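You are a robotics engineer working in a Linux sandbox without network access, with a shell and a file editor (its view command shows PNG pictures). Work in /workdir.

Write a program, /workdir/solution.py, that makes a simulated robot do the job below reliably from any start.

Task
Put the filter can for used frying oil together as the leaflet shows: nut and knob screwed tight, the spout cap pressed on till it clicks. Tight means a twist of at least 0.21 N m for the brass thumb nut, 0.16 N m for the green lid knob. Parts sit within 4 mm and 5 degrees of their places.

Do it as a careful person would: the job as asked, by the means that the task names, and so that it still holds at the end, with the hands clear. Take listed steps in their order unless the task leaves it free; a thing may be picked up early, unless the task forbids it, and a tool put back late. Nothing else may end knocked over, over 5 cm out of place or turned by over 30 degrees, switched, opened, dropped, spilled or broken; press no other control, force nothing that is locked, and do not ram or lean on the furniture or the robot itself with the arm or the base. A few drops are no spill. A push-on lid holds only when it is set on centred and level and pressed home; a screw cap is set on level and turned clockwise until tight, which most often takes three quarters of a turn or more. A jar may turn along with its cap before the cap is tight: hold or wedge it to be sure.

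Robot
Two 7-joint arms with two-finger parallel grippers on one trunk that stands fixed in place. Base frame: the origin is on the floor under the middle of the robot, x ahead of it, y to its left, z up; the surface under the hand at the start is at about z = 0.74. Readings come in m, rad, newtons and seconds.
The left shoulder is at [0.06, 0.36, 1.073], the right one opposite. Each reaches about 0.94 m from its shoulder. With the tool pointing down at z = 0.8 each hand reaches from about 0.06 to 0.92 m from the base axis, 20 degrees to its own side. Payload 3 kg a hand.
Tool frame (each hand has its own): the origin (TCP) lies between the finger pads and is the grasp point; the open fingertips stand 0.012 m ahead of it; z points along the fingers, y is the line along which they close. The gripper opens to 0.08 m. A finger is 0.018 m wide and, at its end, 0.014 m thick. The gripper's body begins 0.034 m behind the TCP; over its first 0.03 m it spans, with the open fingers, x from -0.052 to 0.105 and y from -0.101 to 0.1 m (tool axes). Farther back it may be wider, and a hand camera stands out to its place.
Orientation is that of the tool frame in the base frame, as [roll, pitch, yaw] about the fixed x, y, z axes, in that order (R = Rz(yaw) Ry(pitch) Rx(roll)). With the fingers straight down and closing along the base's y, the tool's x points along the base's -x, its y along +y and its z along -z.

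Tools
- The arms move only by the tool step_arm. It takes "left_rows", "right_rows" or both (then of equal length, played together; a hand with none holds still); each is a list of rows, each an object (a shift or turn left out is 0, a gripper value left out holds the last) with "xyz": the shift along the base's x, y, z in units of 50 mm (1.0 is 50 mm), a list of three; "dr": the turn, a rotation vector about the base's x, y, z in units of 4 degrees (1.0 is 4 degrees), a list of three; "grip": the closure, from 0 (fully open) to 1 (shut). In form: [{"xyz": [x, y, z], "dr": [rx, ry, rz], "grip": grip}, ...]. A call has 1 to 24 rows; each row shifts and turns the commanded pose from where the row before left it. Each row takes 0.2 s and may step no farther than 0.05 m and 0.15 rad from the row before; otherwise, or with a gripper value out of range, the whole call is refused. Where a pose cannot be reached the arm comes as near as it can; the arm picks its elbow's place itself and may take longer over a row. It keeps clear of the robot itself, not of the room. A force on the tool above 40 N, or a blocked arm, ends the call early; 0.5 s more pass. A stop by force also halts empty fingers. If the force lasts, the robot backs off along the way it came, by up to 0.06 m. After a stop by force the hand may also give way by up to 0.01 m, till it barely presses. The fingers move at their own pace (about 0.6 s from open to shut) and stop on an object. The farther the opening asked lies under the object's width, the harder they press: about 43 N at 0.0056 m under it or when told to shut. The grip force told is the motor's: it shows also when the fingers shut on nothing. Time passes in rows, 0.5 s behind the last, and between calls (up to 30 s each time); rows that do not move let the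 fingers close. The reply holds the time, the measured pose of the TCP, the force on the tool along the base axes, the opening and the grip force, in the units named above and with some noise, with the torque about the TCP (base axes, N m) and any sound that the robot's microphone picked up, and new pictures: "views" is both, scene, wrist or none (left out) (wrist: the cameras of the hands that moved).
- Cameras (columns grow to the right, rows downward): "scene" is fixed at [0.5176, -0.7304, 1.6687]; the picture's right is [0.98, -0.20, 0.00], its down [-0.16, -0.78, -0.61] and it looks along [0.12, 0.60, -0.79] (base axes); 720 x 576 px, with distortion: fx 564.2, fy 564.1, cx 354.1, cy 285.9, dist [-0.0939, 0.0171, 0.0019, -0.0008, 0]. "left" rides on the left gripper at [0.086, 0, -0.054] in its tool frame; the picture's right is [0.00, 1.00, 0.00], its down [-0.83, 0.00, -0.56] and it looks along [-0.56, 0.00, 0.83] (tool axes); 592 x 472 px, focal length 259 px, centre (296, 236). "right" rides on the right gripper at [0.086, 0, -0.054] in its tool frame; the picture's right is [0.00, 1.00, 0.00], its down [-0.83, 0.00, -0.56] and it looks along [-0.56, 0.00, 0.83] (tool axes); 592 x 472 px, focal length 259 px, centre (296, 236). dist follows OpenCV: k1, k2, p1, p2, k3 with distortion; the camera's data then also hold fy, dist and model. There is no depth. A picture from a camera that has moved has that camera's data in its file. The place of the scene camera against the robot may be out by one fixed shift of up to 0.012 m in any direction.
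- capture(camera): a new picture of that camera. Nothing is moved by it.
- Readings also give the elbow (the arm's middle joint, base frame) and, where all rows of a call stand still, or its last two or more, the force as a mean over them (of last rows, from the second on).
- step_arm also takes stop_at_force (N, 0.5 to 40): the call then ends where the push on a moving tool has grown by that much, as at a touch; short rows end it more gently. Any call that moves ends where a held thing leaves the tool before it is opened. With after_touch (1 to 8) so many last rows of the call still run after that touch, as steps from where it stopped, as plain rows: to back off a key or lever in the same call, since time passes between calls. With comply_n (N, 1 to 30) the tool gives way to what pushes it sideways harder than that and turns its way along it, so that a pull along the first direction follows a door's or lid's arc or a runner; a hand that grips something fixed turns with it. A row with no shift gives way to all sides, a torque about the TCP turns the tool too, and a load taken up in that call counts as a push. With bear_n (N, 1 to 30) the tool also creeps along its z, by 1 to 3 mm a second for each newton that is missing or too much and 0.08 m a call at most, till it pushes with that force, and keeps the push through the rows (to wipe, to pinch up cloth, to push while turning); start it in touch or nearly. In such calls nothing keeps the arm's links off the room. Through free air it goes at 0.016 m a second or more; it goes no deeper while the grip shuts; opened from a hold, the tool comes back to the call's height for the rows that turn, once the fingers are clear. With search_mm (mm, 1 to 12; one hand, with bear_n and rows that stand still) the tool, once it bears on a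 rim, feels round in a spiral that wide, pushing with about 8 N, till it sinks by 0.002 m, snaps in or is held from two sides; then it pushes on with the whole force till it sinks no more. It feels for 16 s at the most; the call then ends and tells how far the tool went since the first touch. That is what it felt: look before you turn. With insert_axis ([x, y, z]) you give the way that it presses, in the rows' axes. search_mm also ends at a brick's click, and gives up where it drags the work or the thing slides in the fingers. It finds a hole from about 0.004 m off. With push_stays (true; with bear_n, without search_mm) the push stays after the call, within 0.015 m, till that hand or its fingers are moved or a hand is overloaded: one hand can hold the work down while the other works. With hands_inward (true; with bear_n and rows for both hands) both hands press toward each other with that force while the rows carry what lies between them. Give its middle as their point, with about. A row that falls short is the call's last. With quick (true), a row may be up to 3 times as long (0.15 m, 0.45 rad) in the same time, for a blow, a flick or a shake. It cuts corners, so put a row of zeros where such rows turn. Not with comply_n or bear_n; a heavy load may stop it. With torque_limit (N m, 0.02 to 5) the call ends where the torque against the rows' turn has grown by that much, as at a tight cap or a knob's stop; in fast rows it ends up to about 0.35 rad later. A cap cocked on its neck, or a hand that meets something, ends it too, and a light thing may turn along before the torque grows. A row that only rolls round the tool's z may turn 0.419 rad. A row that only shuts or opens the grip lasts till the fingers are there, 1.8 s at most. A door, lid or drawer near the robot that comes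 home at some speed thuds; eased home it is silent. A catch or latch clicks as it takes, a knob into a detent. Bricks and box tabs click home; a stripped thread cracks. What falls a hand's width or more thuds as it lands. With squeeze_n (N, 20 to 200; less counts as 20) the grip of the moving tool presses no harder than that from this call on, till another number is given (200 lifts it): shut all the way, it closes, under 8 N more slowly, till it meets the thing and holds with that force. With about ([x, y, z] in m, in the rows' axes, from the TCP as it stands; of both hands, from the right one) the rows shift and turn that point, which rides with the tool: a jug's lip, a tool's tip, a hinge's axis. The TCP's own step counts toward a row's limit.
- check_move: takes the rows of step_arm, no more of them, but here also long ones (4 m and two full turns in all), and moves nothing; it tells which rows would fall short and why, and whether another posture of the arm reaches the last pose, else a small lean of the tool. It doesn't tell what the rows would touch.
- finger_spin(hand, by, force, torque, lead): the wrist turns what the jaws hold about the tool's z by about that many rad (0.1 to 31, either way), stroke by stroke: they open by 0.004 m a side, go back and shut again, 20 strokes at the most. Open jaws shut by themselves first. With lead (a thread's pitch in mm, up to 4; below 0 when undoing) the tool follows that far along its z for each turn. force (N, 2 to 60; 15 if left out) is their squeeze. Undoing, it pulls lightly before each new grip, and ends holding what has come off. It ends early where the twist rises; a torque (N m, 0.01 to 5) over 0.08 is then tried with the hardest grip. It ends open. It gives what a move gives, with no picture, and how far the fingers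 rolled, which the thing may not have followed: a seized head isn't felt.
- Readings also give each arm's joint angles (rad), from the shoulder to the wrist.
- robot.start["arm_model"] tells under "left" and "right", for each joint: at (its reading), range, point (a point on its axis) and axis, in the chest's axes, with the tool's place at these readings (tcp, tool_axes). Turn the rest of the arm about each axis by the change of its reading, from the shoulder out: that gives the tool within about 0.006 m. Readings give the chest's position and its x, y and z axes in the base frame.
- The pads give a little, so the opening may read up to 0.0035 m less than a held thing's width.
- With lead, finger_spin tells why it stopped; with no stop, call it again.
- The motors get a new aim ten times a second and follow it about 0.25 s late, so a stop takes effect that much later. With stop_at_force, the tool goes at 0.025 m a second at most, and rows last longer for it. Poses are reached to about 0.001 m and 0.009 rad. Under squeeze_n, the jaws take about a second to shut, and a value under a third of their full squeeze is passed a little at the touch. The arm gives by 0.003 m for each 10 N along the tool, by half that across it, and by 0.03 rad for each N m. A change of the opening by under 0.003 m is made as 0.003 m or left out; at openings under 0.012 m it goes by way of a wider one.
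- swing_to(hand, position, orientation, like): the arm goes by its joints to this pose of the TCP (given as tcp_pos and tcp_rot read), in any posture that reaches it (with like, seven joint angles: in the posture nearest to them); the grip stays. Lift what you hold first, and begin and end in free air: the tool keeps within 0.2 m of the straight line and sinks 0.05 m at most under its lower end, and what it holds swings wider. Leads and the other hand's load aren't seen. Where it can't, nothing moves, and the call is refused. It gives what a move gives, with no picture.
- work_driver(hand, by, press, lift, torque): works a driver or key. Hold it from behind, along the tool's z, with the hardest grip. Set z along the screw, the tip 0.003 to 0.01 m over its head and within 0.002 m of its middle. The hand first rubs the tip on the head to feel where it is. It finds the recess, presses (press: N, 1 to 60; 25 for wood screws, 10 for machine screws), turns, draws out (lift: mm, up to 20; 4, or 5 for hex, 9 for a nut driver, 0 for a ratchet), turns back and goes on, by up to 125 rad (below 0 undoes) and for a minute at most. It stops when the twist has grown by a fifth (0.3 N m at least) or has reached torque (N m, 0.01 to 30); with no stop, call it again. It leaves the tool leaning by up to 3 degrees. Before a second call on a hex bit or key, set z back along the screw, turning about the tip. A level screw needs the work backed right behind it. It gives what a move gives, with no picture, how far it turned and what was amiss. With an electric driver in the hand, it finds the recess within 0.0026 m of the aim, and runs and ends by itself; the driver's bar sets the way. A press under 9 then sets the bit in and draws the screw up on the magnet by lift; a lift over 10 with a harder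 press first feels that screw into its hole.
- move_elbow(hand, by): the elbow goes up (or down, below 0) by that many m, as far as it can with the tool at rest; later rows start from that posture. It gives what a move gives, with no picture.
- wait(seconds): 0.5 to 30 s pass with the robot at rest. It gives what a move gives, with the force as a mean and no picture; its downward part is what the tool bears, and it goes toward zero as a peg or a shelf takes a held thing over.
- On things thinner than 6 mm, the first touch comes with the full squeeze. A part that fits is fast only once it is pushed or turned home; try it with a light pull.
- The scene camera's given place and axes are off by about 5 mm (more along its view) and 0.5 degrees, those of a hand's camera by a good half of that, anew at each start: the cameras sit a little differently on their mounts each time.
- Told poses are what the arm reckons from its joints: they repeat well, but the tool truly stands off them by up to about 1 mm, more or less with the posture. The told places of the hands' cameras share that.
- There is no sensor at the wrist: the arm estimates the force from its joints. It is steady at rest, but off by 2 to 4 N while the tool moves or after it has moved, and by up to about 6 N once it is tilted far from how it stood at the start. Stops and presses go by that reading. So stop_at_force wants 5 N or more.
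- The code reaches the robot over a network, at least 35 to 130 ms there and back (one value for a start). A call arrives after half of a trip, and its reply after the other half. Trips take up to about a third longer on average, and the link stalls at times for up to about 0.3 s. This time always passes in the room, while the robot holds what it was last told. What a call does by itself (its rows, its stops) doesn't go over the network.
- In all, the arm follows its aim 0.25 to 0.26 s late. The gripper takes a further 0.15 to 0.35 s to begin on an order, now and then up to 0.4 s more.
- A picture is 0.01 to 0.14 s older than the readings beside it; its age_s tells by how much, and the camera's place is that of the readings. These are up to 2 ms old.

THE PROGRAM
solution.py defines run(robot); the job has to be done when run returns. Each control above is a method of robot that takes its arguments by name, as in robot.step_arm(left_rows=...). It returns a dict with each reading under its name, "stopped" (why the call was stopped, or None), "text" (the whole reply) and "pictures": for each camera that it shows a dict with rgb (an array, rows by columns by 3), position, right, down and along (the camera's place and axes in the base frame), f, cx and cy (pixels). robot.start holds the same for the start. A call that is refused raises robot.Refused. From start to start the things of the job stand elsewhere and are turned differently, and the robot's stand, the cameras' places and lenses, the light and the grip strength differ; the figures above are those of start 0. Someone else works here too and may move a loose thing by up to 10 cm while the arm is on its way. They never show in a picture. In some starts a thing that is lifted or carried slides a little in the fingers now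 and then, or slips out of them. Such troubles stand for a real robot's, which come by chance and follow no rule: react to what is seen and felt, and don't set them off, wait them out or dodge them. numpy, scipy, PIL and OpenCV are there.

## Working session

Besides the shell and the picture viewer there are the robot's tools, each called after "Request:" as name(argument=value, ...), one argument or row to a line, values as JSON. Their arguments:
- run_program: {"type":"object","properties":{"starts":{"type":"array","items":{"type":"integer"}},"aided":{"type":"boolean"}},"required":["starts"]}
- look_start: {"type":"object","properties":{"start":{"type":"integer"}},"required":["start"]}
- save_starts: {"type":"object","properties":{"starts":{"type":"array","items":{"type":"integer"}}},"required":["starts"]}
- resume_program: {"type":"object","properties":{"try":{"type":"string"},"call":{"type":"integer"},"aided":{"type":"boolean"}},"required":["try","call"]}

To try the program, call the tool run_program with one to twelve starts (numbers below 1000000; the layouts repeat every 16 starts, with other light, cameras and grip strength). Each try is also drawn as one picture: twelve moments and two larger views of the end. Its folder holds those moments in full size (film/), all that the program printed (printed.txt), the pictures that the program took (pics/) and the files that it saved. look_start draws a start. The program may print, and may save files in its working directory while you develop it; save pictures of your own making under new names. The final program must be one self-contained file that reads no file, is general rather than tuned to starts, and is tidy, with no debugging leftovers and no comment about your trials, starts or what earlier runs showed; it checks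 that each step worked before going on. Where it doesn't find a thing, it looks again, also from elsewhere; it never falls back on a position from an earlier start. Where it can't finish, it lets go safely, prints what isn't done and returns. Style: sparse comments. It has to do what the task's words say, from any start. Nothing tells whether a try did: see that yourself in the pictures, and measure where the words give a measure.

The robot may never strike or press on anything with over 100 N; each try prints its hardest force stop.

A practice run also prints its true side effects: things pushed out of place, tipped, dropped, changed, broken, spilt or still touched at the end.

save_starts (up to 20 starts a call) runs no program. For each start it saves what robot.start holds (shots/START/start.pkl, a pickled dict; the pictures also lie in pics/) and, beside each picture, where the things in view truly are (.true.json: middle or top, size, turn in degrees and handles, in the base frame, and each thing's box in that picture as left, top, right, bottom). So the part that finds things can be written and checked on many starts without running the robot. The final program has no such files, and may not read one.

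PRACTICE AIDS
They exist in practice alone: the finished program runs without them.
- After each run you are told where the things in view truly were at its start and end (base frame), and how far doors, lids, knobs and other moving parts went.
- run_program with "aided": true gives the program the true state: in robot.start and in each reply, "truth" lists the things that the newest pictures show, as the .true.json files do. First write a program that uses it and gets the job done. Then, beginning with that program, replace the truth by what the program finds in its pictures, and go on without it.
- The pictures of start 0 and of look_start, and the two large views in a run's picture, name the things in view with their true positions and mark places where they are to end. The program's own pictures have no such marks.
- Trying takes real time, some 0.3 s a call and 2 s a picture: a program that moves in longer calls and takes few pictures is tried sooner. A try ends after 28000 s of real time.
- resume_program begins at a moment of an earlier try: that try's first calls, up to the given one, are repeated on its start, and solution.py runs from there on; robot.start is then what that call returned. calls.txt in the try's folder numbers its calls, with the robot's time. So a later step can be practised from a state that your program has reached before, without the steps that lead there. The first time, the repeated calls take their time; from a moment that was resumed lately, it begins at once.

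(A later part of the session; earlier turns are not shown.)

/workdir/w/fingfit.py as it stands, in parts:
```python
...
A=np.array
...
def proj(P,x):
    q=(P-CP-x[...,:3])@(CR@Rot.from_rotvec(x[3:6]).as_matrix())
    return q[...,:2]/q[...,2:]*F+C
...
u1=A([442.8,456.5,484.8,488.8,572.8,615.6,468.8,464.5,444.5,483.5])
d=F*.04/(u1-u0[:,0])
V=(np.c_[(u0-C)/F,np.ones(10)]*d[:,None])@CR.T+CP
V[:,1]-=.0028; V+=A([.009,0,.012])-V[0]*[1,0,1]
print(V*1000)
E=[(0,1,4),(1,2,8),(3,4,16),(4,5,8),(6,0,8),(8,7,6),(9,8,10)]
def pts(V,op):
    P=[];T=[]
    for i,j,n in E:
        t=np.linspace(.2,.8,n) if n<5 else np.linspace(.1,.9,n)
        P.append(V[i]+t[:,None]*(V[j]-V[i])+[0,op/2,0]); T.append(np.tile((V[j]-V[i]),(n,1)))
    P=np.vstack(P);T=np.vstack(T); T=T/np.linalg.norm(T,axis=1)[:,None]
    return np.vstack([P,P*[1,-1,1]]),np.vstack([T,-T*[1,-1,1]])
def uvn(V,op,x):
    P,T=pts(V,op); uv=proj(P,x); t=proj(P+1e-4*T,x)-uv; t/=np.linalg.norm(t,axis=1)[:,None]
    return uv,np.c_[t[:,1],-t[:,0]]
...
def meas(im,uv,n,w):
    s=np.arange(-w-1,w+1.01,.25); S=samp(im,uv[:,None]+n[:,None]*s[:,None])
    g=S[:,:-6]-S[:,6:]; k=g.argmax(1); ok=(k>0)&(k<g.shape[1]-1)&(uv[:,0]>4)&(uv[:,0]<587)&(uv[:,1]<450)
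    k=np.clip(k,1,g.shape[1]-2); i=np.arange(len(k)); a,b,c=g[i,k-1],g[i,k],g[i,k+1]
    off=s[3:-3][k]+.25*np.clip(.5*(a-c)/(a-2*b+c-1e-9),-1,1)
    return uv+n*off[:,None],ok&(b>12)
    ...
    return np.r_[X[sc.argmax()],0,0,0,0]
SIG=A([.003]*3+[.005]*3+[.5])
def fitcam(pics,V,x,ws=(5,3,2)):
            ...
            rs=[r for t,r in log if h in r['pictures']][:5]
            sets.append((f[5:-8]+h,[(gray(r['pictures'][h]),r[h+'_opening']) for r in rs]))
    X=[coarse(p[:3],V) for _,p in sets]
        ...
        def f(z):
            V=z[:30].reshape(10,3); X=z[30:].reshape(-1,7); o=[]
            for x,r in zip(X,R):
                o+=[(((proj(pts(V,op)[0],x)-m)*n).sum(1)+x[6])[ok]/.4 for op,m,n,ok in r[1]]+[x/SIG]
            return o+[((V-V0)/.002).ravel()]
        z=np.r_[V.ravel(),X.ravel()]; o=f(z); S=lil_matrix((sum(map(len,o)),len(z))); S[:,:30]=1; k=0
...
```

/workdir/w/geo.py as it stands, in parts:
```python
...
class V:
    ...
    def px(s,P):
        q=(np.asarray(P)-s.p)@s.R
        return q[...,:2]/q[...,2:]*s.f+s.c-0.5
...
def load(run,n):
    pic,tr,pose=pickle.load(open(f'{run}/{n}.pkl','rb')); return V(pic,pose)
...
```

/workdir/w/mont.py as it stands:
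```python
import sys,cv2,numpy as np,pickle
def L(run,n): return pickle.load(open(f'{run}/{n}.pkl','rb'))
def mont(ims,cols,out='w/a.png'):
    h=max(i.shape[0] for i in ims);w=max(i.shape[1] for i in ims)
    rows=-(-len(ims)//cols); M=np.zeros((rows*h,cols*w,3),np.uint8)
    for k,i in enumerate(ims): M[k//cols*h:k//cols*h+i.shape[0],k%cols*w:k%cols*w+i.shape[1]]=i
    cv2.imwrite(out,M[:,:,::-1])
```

```bash
cd /workdir; cat > w/t.py <<'E'
import sys; sys.path.insert(0,'w')
from fingfit import *
V,XX=pickle.load(open('w/fing.pkl','rb'))
gray=lambda p:cv2.GaussianBlur(p['rgb'].astype(np.float32).mean(2),(0,0),.7)
for f in sorted(glob.glob('runs/01[78]_*/log.pkl'))[:5]:
    log=pickle.load(open(f,'rb'))
    for h in ('left','right'):
        rs=[r for t,r in log if h in r['pictures']][:5]; x=XX[f[5:-8]+h]; o=[]
        for r in rs:
            op=r[h+'_opening']; im=gray(r['pictures'][h]); uv,n=uvn(V,op,x); m,ok=meas(im,uv,n,4)
            g=lambda e:(((proj(pts(V,op+e[0])[0]+[0,e[1],0],x)-m)*n).sum(1)+x[6])[ok]/.3
            e=least_squares(g,[0,0],x_scale=1e-3,loss='cauchy').x
            o.append((op,r[h+'_grip_force'],round(e[0]*1000,2),round(e[1]*1000,2)))
        print(h,*[tuple(map(float,k)) for k in o])
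E
python w/t.py
```

```text
[[  9.      7.993  12.   ]
 [  9.     12.717  12.   ]
 [  9.907  12.754  -3.447]
 [  9.689  13.928  -3.596]
 [ 11.355  23.303 -19.696]
 [ 10.886  23.405 -29.884]
 [ 10.061   7.947  -3.545]
 [  9.77    6.688  -3.742]
 [ -7.997   6.497  -3.923]
 [ -8.41   12.904 -15.012]]
left (0.0801, 0.1, -0.03, -0.01) (0.0, 34.9, -0.12, 0.01) (0.04, 0.0, 1.03, 0.03) (0.0801, 0.1, -0.03, 0.01) (0.0801, 0.1, -0.02, 0.02)
right (0.0801, 0.0, -0.03, 0.01) (0.0, 32.1, -0.14, -0.04) (0.04, 0.1, 1.03, -0.03) (0.0801, 0.0, -0.09, 0.01) (0.0801, 0.1, -0.06, 0.01)
left (0.0799, 0.0, -0.08, -0.02) (0.0, 33.7, -0.13, 0.02) (0.04, 0.0, 0.88, -0.0) (0.0799, 0.1, 0.0, -0.01) (0.0799, 0.0, -0.01, 0.01)
right (0.0799, 0.0, -0.03, 0.01) (0.0, 33.4, -0.14, -0.0) (0.04, 0.0, 0.88, -0.01) (0.0799, 0.0, -0.08, 0.01) (0.0799, 0.1, -0.07, 0.02)
left (0.08, 0.0, -0.04, 0.01) (0.0, 21.7, -0.07, 0.0) (0.04, 0.1, 0.91, 0.02) (0.08, 0.2, -0.16, -0.02) (0.08, 0.0, -0.01, -0.01)
right (0.08, 0.0, -0.01, 0.0) (0.0, 22.0, -0.06, -0.01) (0.04, 0.0, 0.97, -0.03) (0.08, 0.1, -0.05, -0.01) (0.08, 0.1, -0.04, 0.01)
left (0.0799, 0.0, -0.04, -0.0) (0.0, 22.3, -0.1, -0.01) (0.04, 0.1, 0.86, 0.02) (0.0799, 0.0, -0.06, 0.0) (0.0799, 0.1, -0.05, 0.02)
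right (0.0799, 0.0, -0.05, 0.02) (0.0, 22.0, -0.14, 0.01) (0.04, 0.1, 0.89, 0.0) (0.0799, 0.0, -0.06, 0.01) (0.0799, 0.0, -0.06, 0.0)
left (0.0799, 0.1, -0.06, -0.0) (0.0, 20.3, -0.09, 0.01) (0.04, 0.1, 0.92, -0.01) (0.0799, 0.1, -0.06, -0.01) (0.0799, 0.2, -0.13, 0.01)
right (0.0799, 0.0, -0.04, 0.03) (0.0, 16.2, -0.08, 0.02) (0.04, 0.1, 0.9, -0.01) (0.0799, 0.0, -0.06, -0.01) (0.0799, 0.1, -0.06, 0.0)
```

```bash
cd /workdir; python - <<'E'
s=open('w/fingfit.py').read()
s=s.replace("r[h+'_opening']) for r in rs]))","r[h+'_opening'] or -.00205) for r in rs]))")
s=s.replace("d=F*.04/","d=F*.041/").replace("SIG=A([.003]*3+[.005]*3+[.5])","SIG=A([.003]*3+[.004]*3+[.3])").replace("print(V*1000)\nE=","E=")
s=s.replace("((V-V0)/.002)","((V-V0)/.004)")
open('w/fingfit.py','w').write(s)
E
python w/fingfit.py | tail -35; sed -i "s/op=r\[h+'_opening'\];/op=r[h+'_opening'] or -.00205;/" w/t.py; python w/t.py | head -4
```

```text
med [0.125 0.154 0.148 0.148 0.152 0.136 0.118 0.125 0.127 0.135 0.147 0.153 0.135 0.169 0.163 0.172 0.112 0.148 0.137 0.151 0.163 0.158 0.119 0.206]
[[  8.245   9.212   9.767]
 [  8.12   14.332   9.751]
 [  8.407  14.275  -9.122]
 [  8.495  16.04   -6.668]
 [  9.91   25.115 -22.501]
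 [  9.813  25.179 -34.566]
 [  8.41    9.245  -8.601]
 [ 17.233   7.871  -6.062]
 [ -9.578   7.821  -5.889]
 [-10.232  12.252 -13.573]]
017_start2left [-4.031  0.025  3.887] [-0.133  0.103 -0.151] -0.07 [ 0.013 -0.014  0.025 -0.005  0.018  0.004]
017_start2right [-0.392 -1.88   2.758] [ 0.247 -0.094 -0.218] 0.05 [ 0.022 -0.051  0.067 -0.05   0.037  0.008]
018_start0left [ 0.689 -1.328 -2.299] [-0.093  0.075  0.139] 0.05 [ 0.22  -0.09   0.338 -0.229  0.037 -0.035]
018_start0right [ 0.135 -1.453  7.692] [-0.003 -0.378  0.26 ] -0.0 [-0.03  -0.042 -0.062  0.04   0.011 -0.019]
018_start1left [ 1.725 -0.188 -0.805] [-0.493 -0.009 -0.04 ] 0.19 [-0.058  0.021 -0.165  0.096  0.018  0.049]
018_start1right [-5.561  1.306  2.554] [-0.244  0.101  0.273] -0.13 [-0.056 -0.004 -0.041  0.052  0.014  0.019]
018_start10left [0.493 0.873 1.33 ] [ 0.209  0.248 -0.027] 0.05 [ 0.028 -0.086  0.078 -0.05   0.057 -0.005]
018_start10right [-3.663  1.437  3.535] [0.358 0.155 0.295] -0.08 [ 0.027  0.001  0.094 -0.053 -0.007 -0.006]
018_start12left [ 4.75   0.134 -6.078] [ 0.017  0.026 -0.032] 0.04 [-0.053 -0.042 -0.06   0.047  0.023  0.005]
018_start12right [ 0.459 -0.999  0.502] [ 0.     0.101 -0.091] 0.06 [ 0.024  0.08   0.081 -0.044 -0.045  0.019]
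018_start13left [-0.766  0.652 -1.624] [0.142 0.046 0.07 ] -0.11 [ 0.047 -0.058  0.128 -0.069  0.039  0.001]
018_start13right [ 2.387  2.338 -3.735] [-0.008  0.042  0.077] 0.13 [ 0.058 -0.076  0.141 -0.079  0.035 -0.018]
018_start14left [2.036 1.042 0.826] [-0.199  0.113 -0.197] -0.11 [ 0.071  0.02   0.131 -0.083 -0.009  0.008]
018_start14right [-1.49  -0.63   1.322] [-0.13  -0.109 -0.079] -0.1 [-0.145  0.026 -0.192  0.159 -0.011  0.004]
018_start15left [-0.165 -0.173 -2.299] [-0.003 -0.056  0.045] 0.04 [ 0.027 -0.021  0.062 -0.028  0.02   0.016]
018_start15right [-2.073 -1.335  1.844] [-0.048 -0.065 -0.003] -0.01 [-0.024  0.001  0.057 -0.005  0.001  0.01 ]
018_start3left [ 0.468 -1.383 -3.727] [ 0.048  0.03  -0.451] -0.09 [-0.001  0.017  0.039 -0.012 -0.012  0.005]
018_start3right [-2.718  1.883  5.262] [-0.058 -0.241 -0.203] -0.04 [-0.141  0.008 -0.17   0.147 -0.011  0.   ]
018_start5left [ 1.742  5.69  -4.024] [ 0.106 -0.221 -0.025] 0.02 [ 0.01   0.002 -0.003  0.004 -0.009 -0.013]
018_start5right [ 0.039 -0.981  0.583] [ 0.127 -0.335 -0.132] -0.04 [-0.125 -0.007 -0.144  0.128  0.004 -0.004]
018_start7left [ 0.456  2.604 -5.244] [ 0.126 -0.079  0.318] 0.06 [ 0.083 -0.022  0.158 -0.087  0.02   0.021]
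018_start7right [ 0.958 -1.22  -1.298] [0.172 0.062 0.228] -0.08 [-0.067  0.05  -0.022  0.052 -0.03   0.008]
018_start8left [-1.205 -0.295 -0.06 ] [-0.406 -0.086  0.004] -0.02 [ 0.013 -0.    -0.049  0.014  0.011  0.02 ]
018_start8right [1.912 1.69  0.2  ] [ 0.001 -0.155  0.223] 0.33 [-0.064 -0.006 -0.054  0.062  0.002 -0.005]
left (0.0801, 0.1, -0.02, -0.01) (-0.00205, 34.9, -0.04, -0.0) (0.04, 0.0, 0.13, 0.02) (0.0801, 0.1, 0.01, -0.0) (0.0801, 0.1, -0.03, 0.02)
right (0.0801, 0.0, 0.05, -0.01) (-0.00205, 32.1, -0.02, 0.01) (0.04, 0.1, 0.12, -0.01) (0.0801, 0.0, -0.06, -0.01) (0.0801, 0.1, -0.03, -0.0)
left (0.0799, 0.0, -0.03, -0.02) (-0.00205, 33.7, -0.06, -0.01) (0.04, 0.0, -0.0, -0.0) (0.0799, 0.1, 0.01, -0.01) (0.0799, 0.0, 0.01, 0.01)
right (0.0799, 0.0, 0.02, 0.0) (-0.00205, 33.4, -0.06, 0.01) (0.04, 0.0, -0.01, -0.02) (0.0799, 0.0, -0.03, 0.01) (0.0799, 0.1, -0.02, 0.02)
```

```bash
cd /workdir; cat > w/t.py <<'E'
import sys; sys.path.insert(0,'w')
from mont import *
from geo import V
ims=[]
for name,half in (('nut',30),('knob',32),('cap',26),('cartridge',50)):
  for run in ('017_start2','018_start10','018_start13'):
    log=pickle.load(open(f'runs/{run}/log.pkl','rb'))
    rs=[r for t,r in log if name in t]
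    for r in rs:
        v=V(list(r['pictures'].values())[0]); t=[t for t in r['truth'] if name in t['name']][0]
        c=v.px(t['centre']); z=110/half
        M=np.array([[z,0,-(c[0]-half)*z],[0,z,-(c[1]-half)*z]])
        ims.append(cv2.warpAffine(v.rgb,M,(220,220),flags=cv2.INTER_CUBIC)[::-1,::-1])
mont(ims,6)
E
python w/t.py
```

```text
(no output)
```

View /workdir/w/a.png

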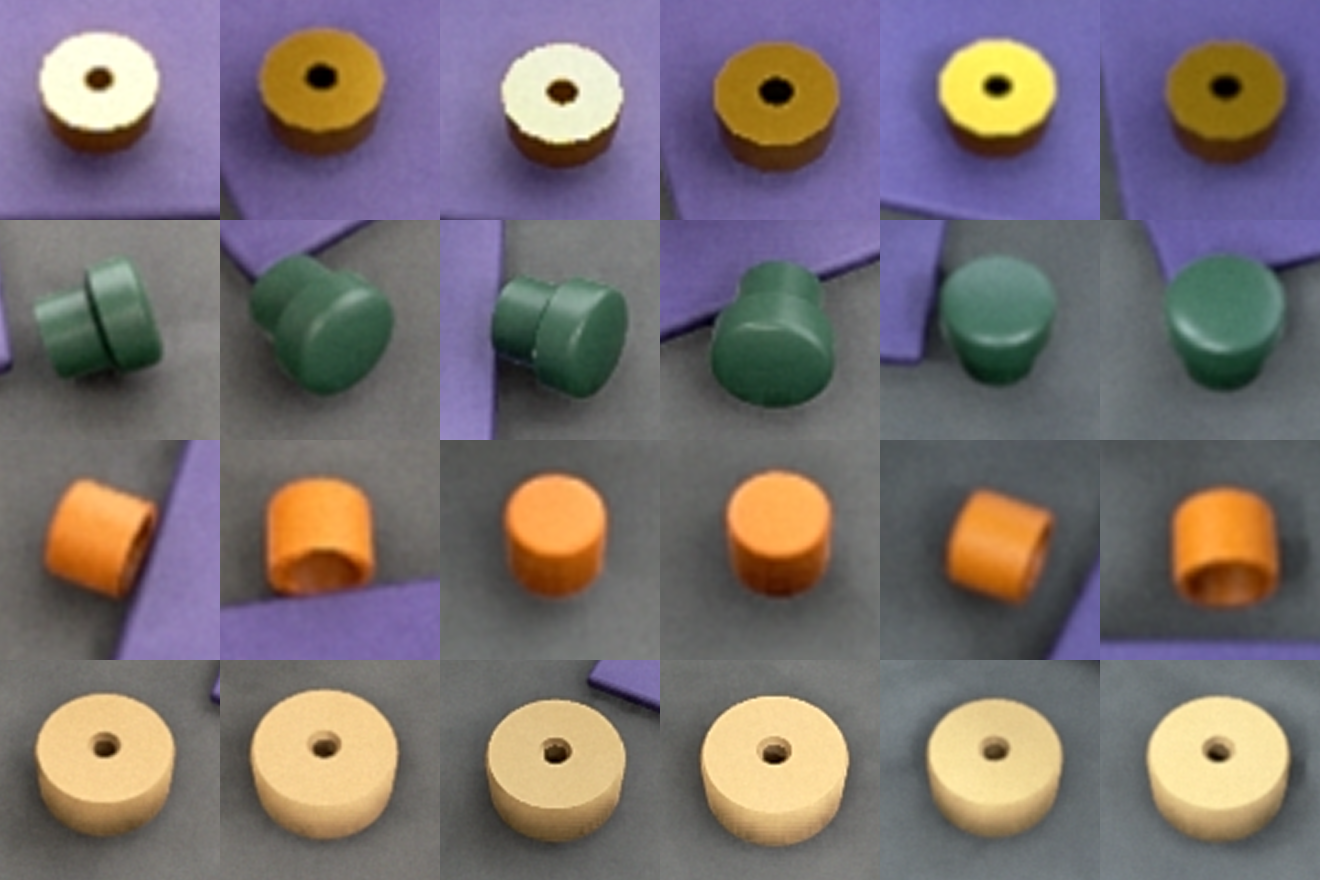

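```bash
cd /workdir; cat > w/t.py <<'E'
import sys; sys.path.insert(0,'w')
from mont import *
from geo import V
ims=[]
for name,half in (('cream',140),('bowl',105),('sieve',95),('can lid',95)):
  for run in ('017_start2','018_start10'):
    log=pickle.load(open(f'runs/{run}/log.pkl','rb'))
    rs=[r for t,r in log if name in t]
    for r in rs:
        v=V(list(r['pictures'].values())[0]); t=[t for t in r['truth'] if name in t['name']][0]
        c=v.px(t['centre']); z=165/half
        M=np.array([[z,0,-(c[0]-half)*z],[0,z,-(c[1]-half)*z]])
        ims.append(cv2.warpAffine(v.rgb,M,(330,330),flags=cv2.INTER_CUBIC)[::-1,::-1])
mont(ims,4)
E
python w/t.py
```

```text
(no output)
```

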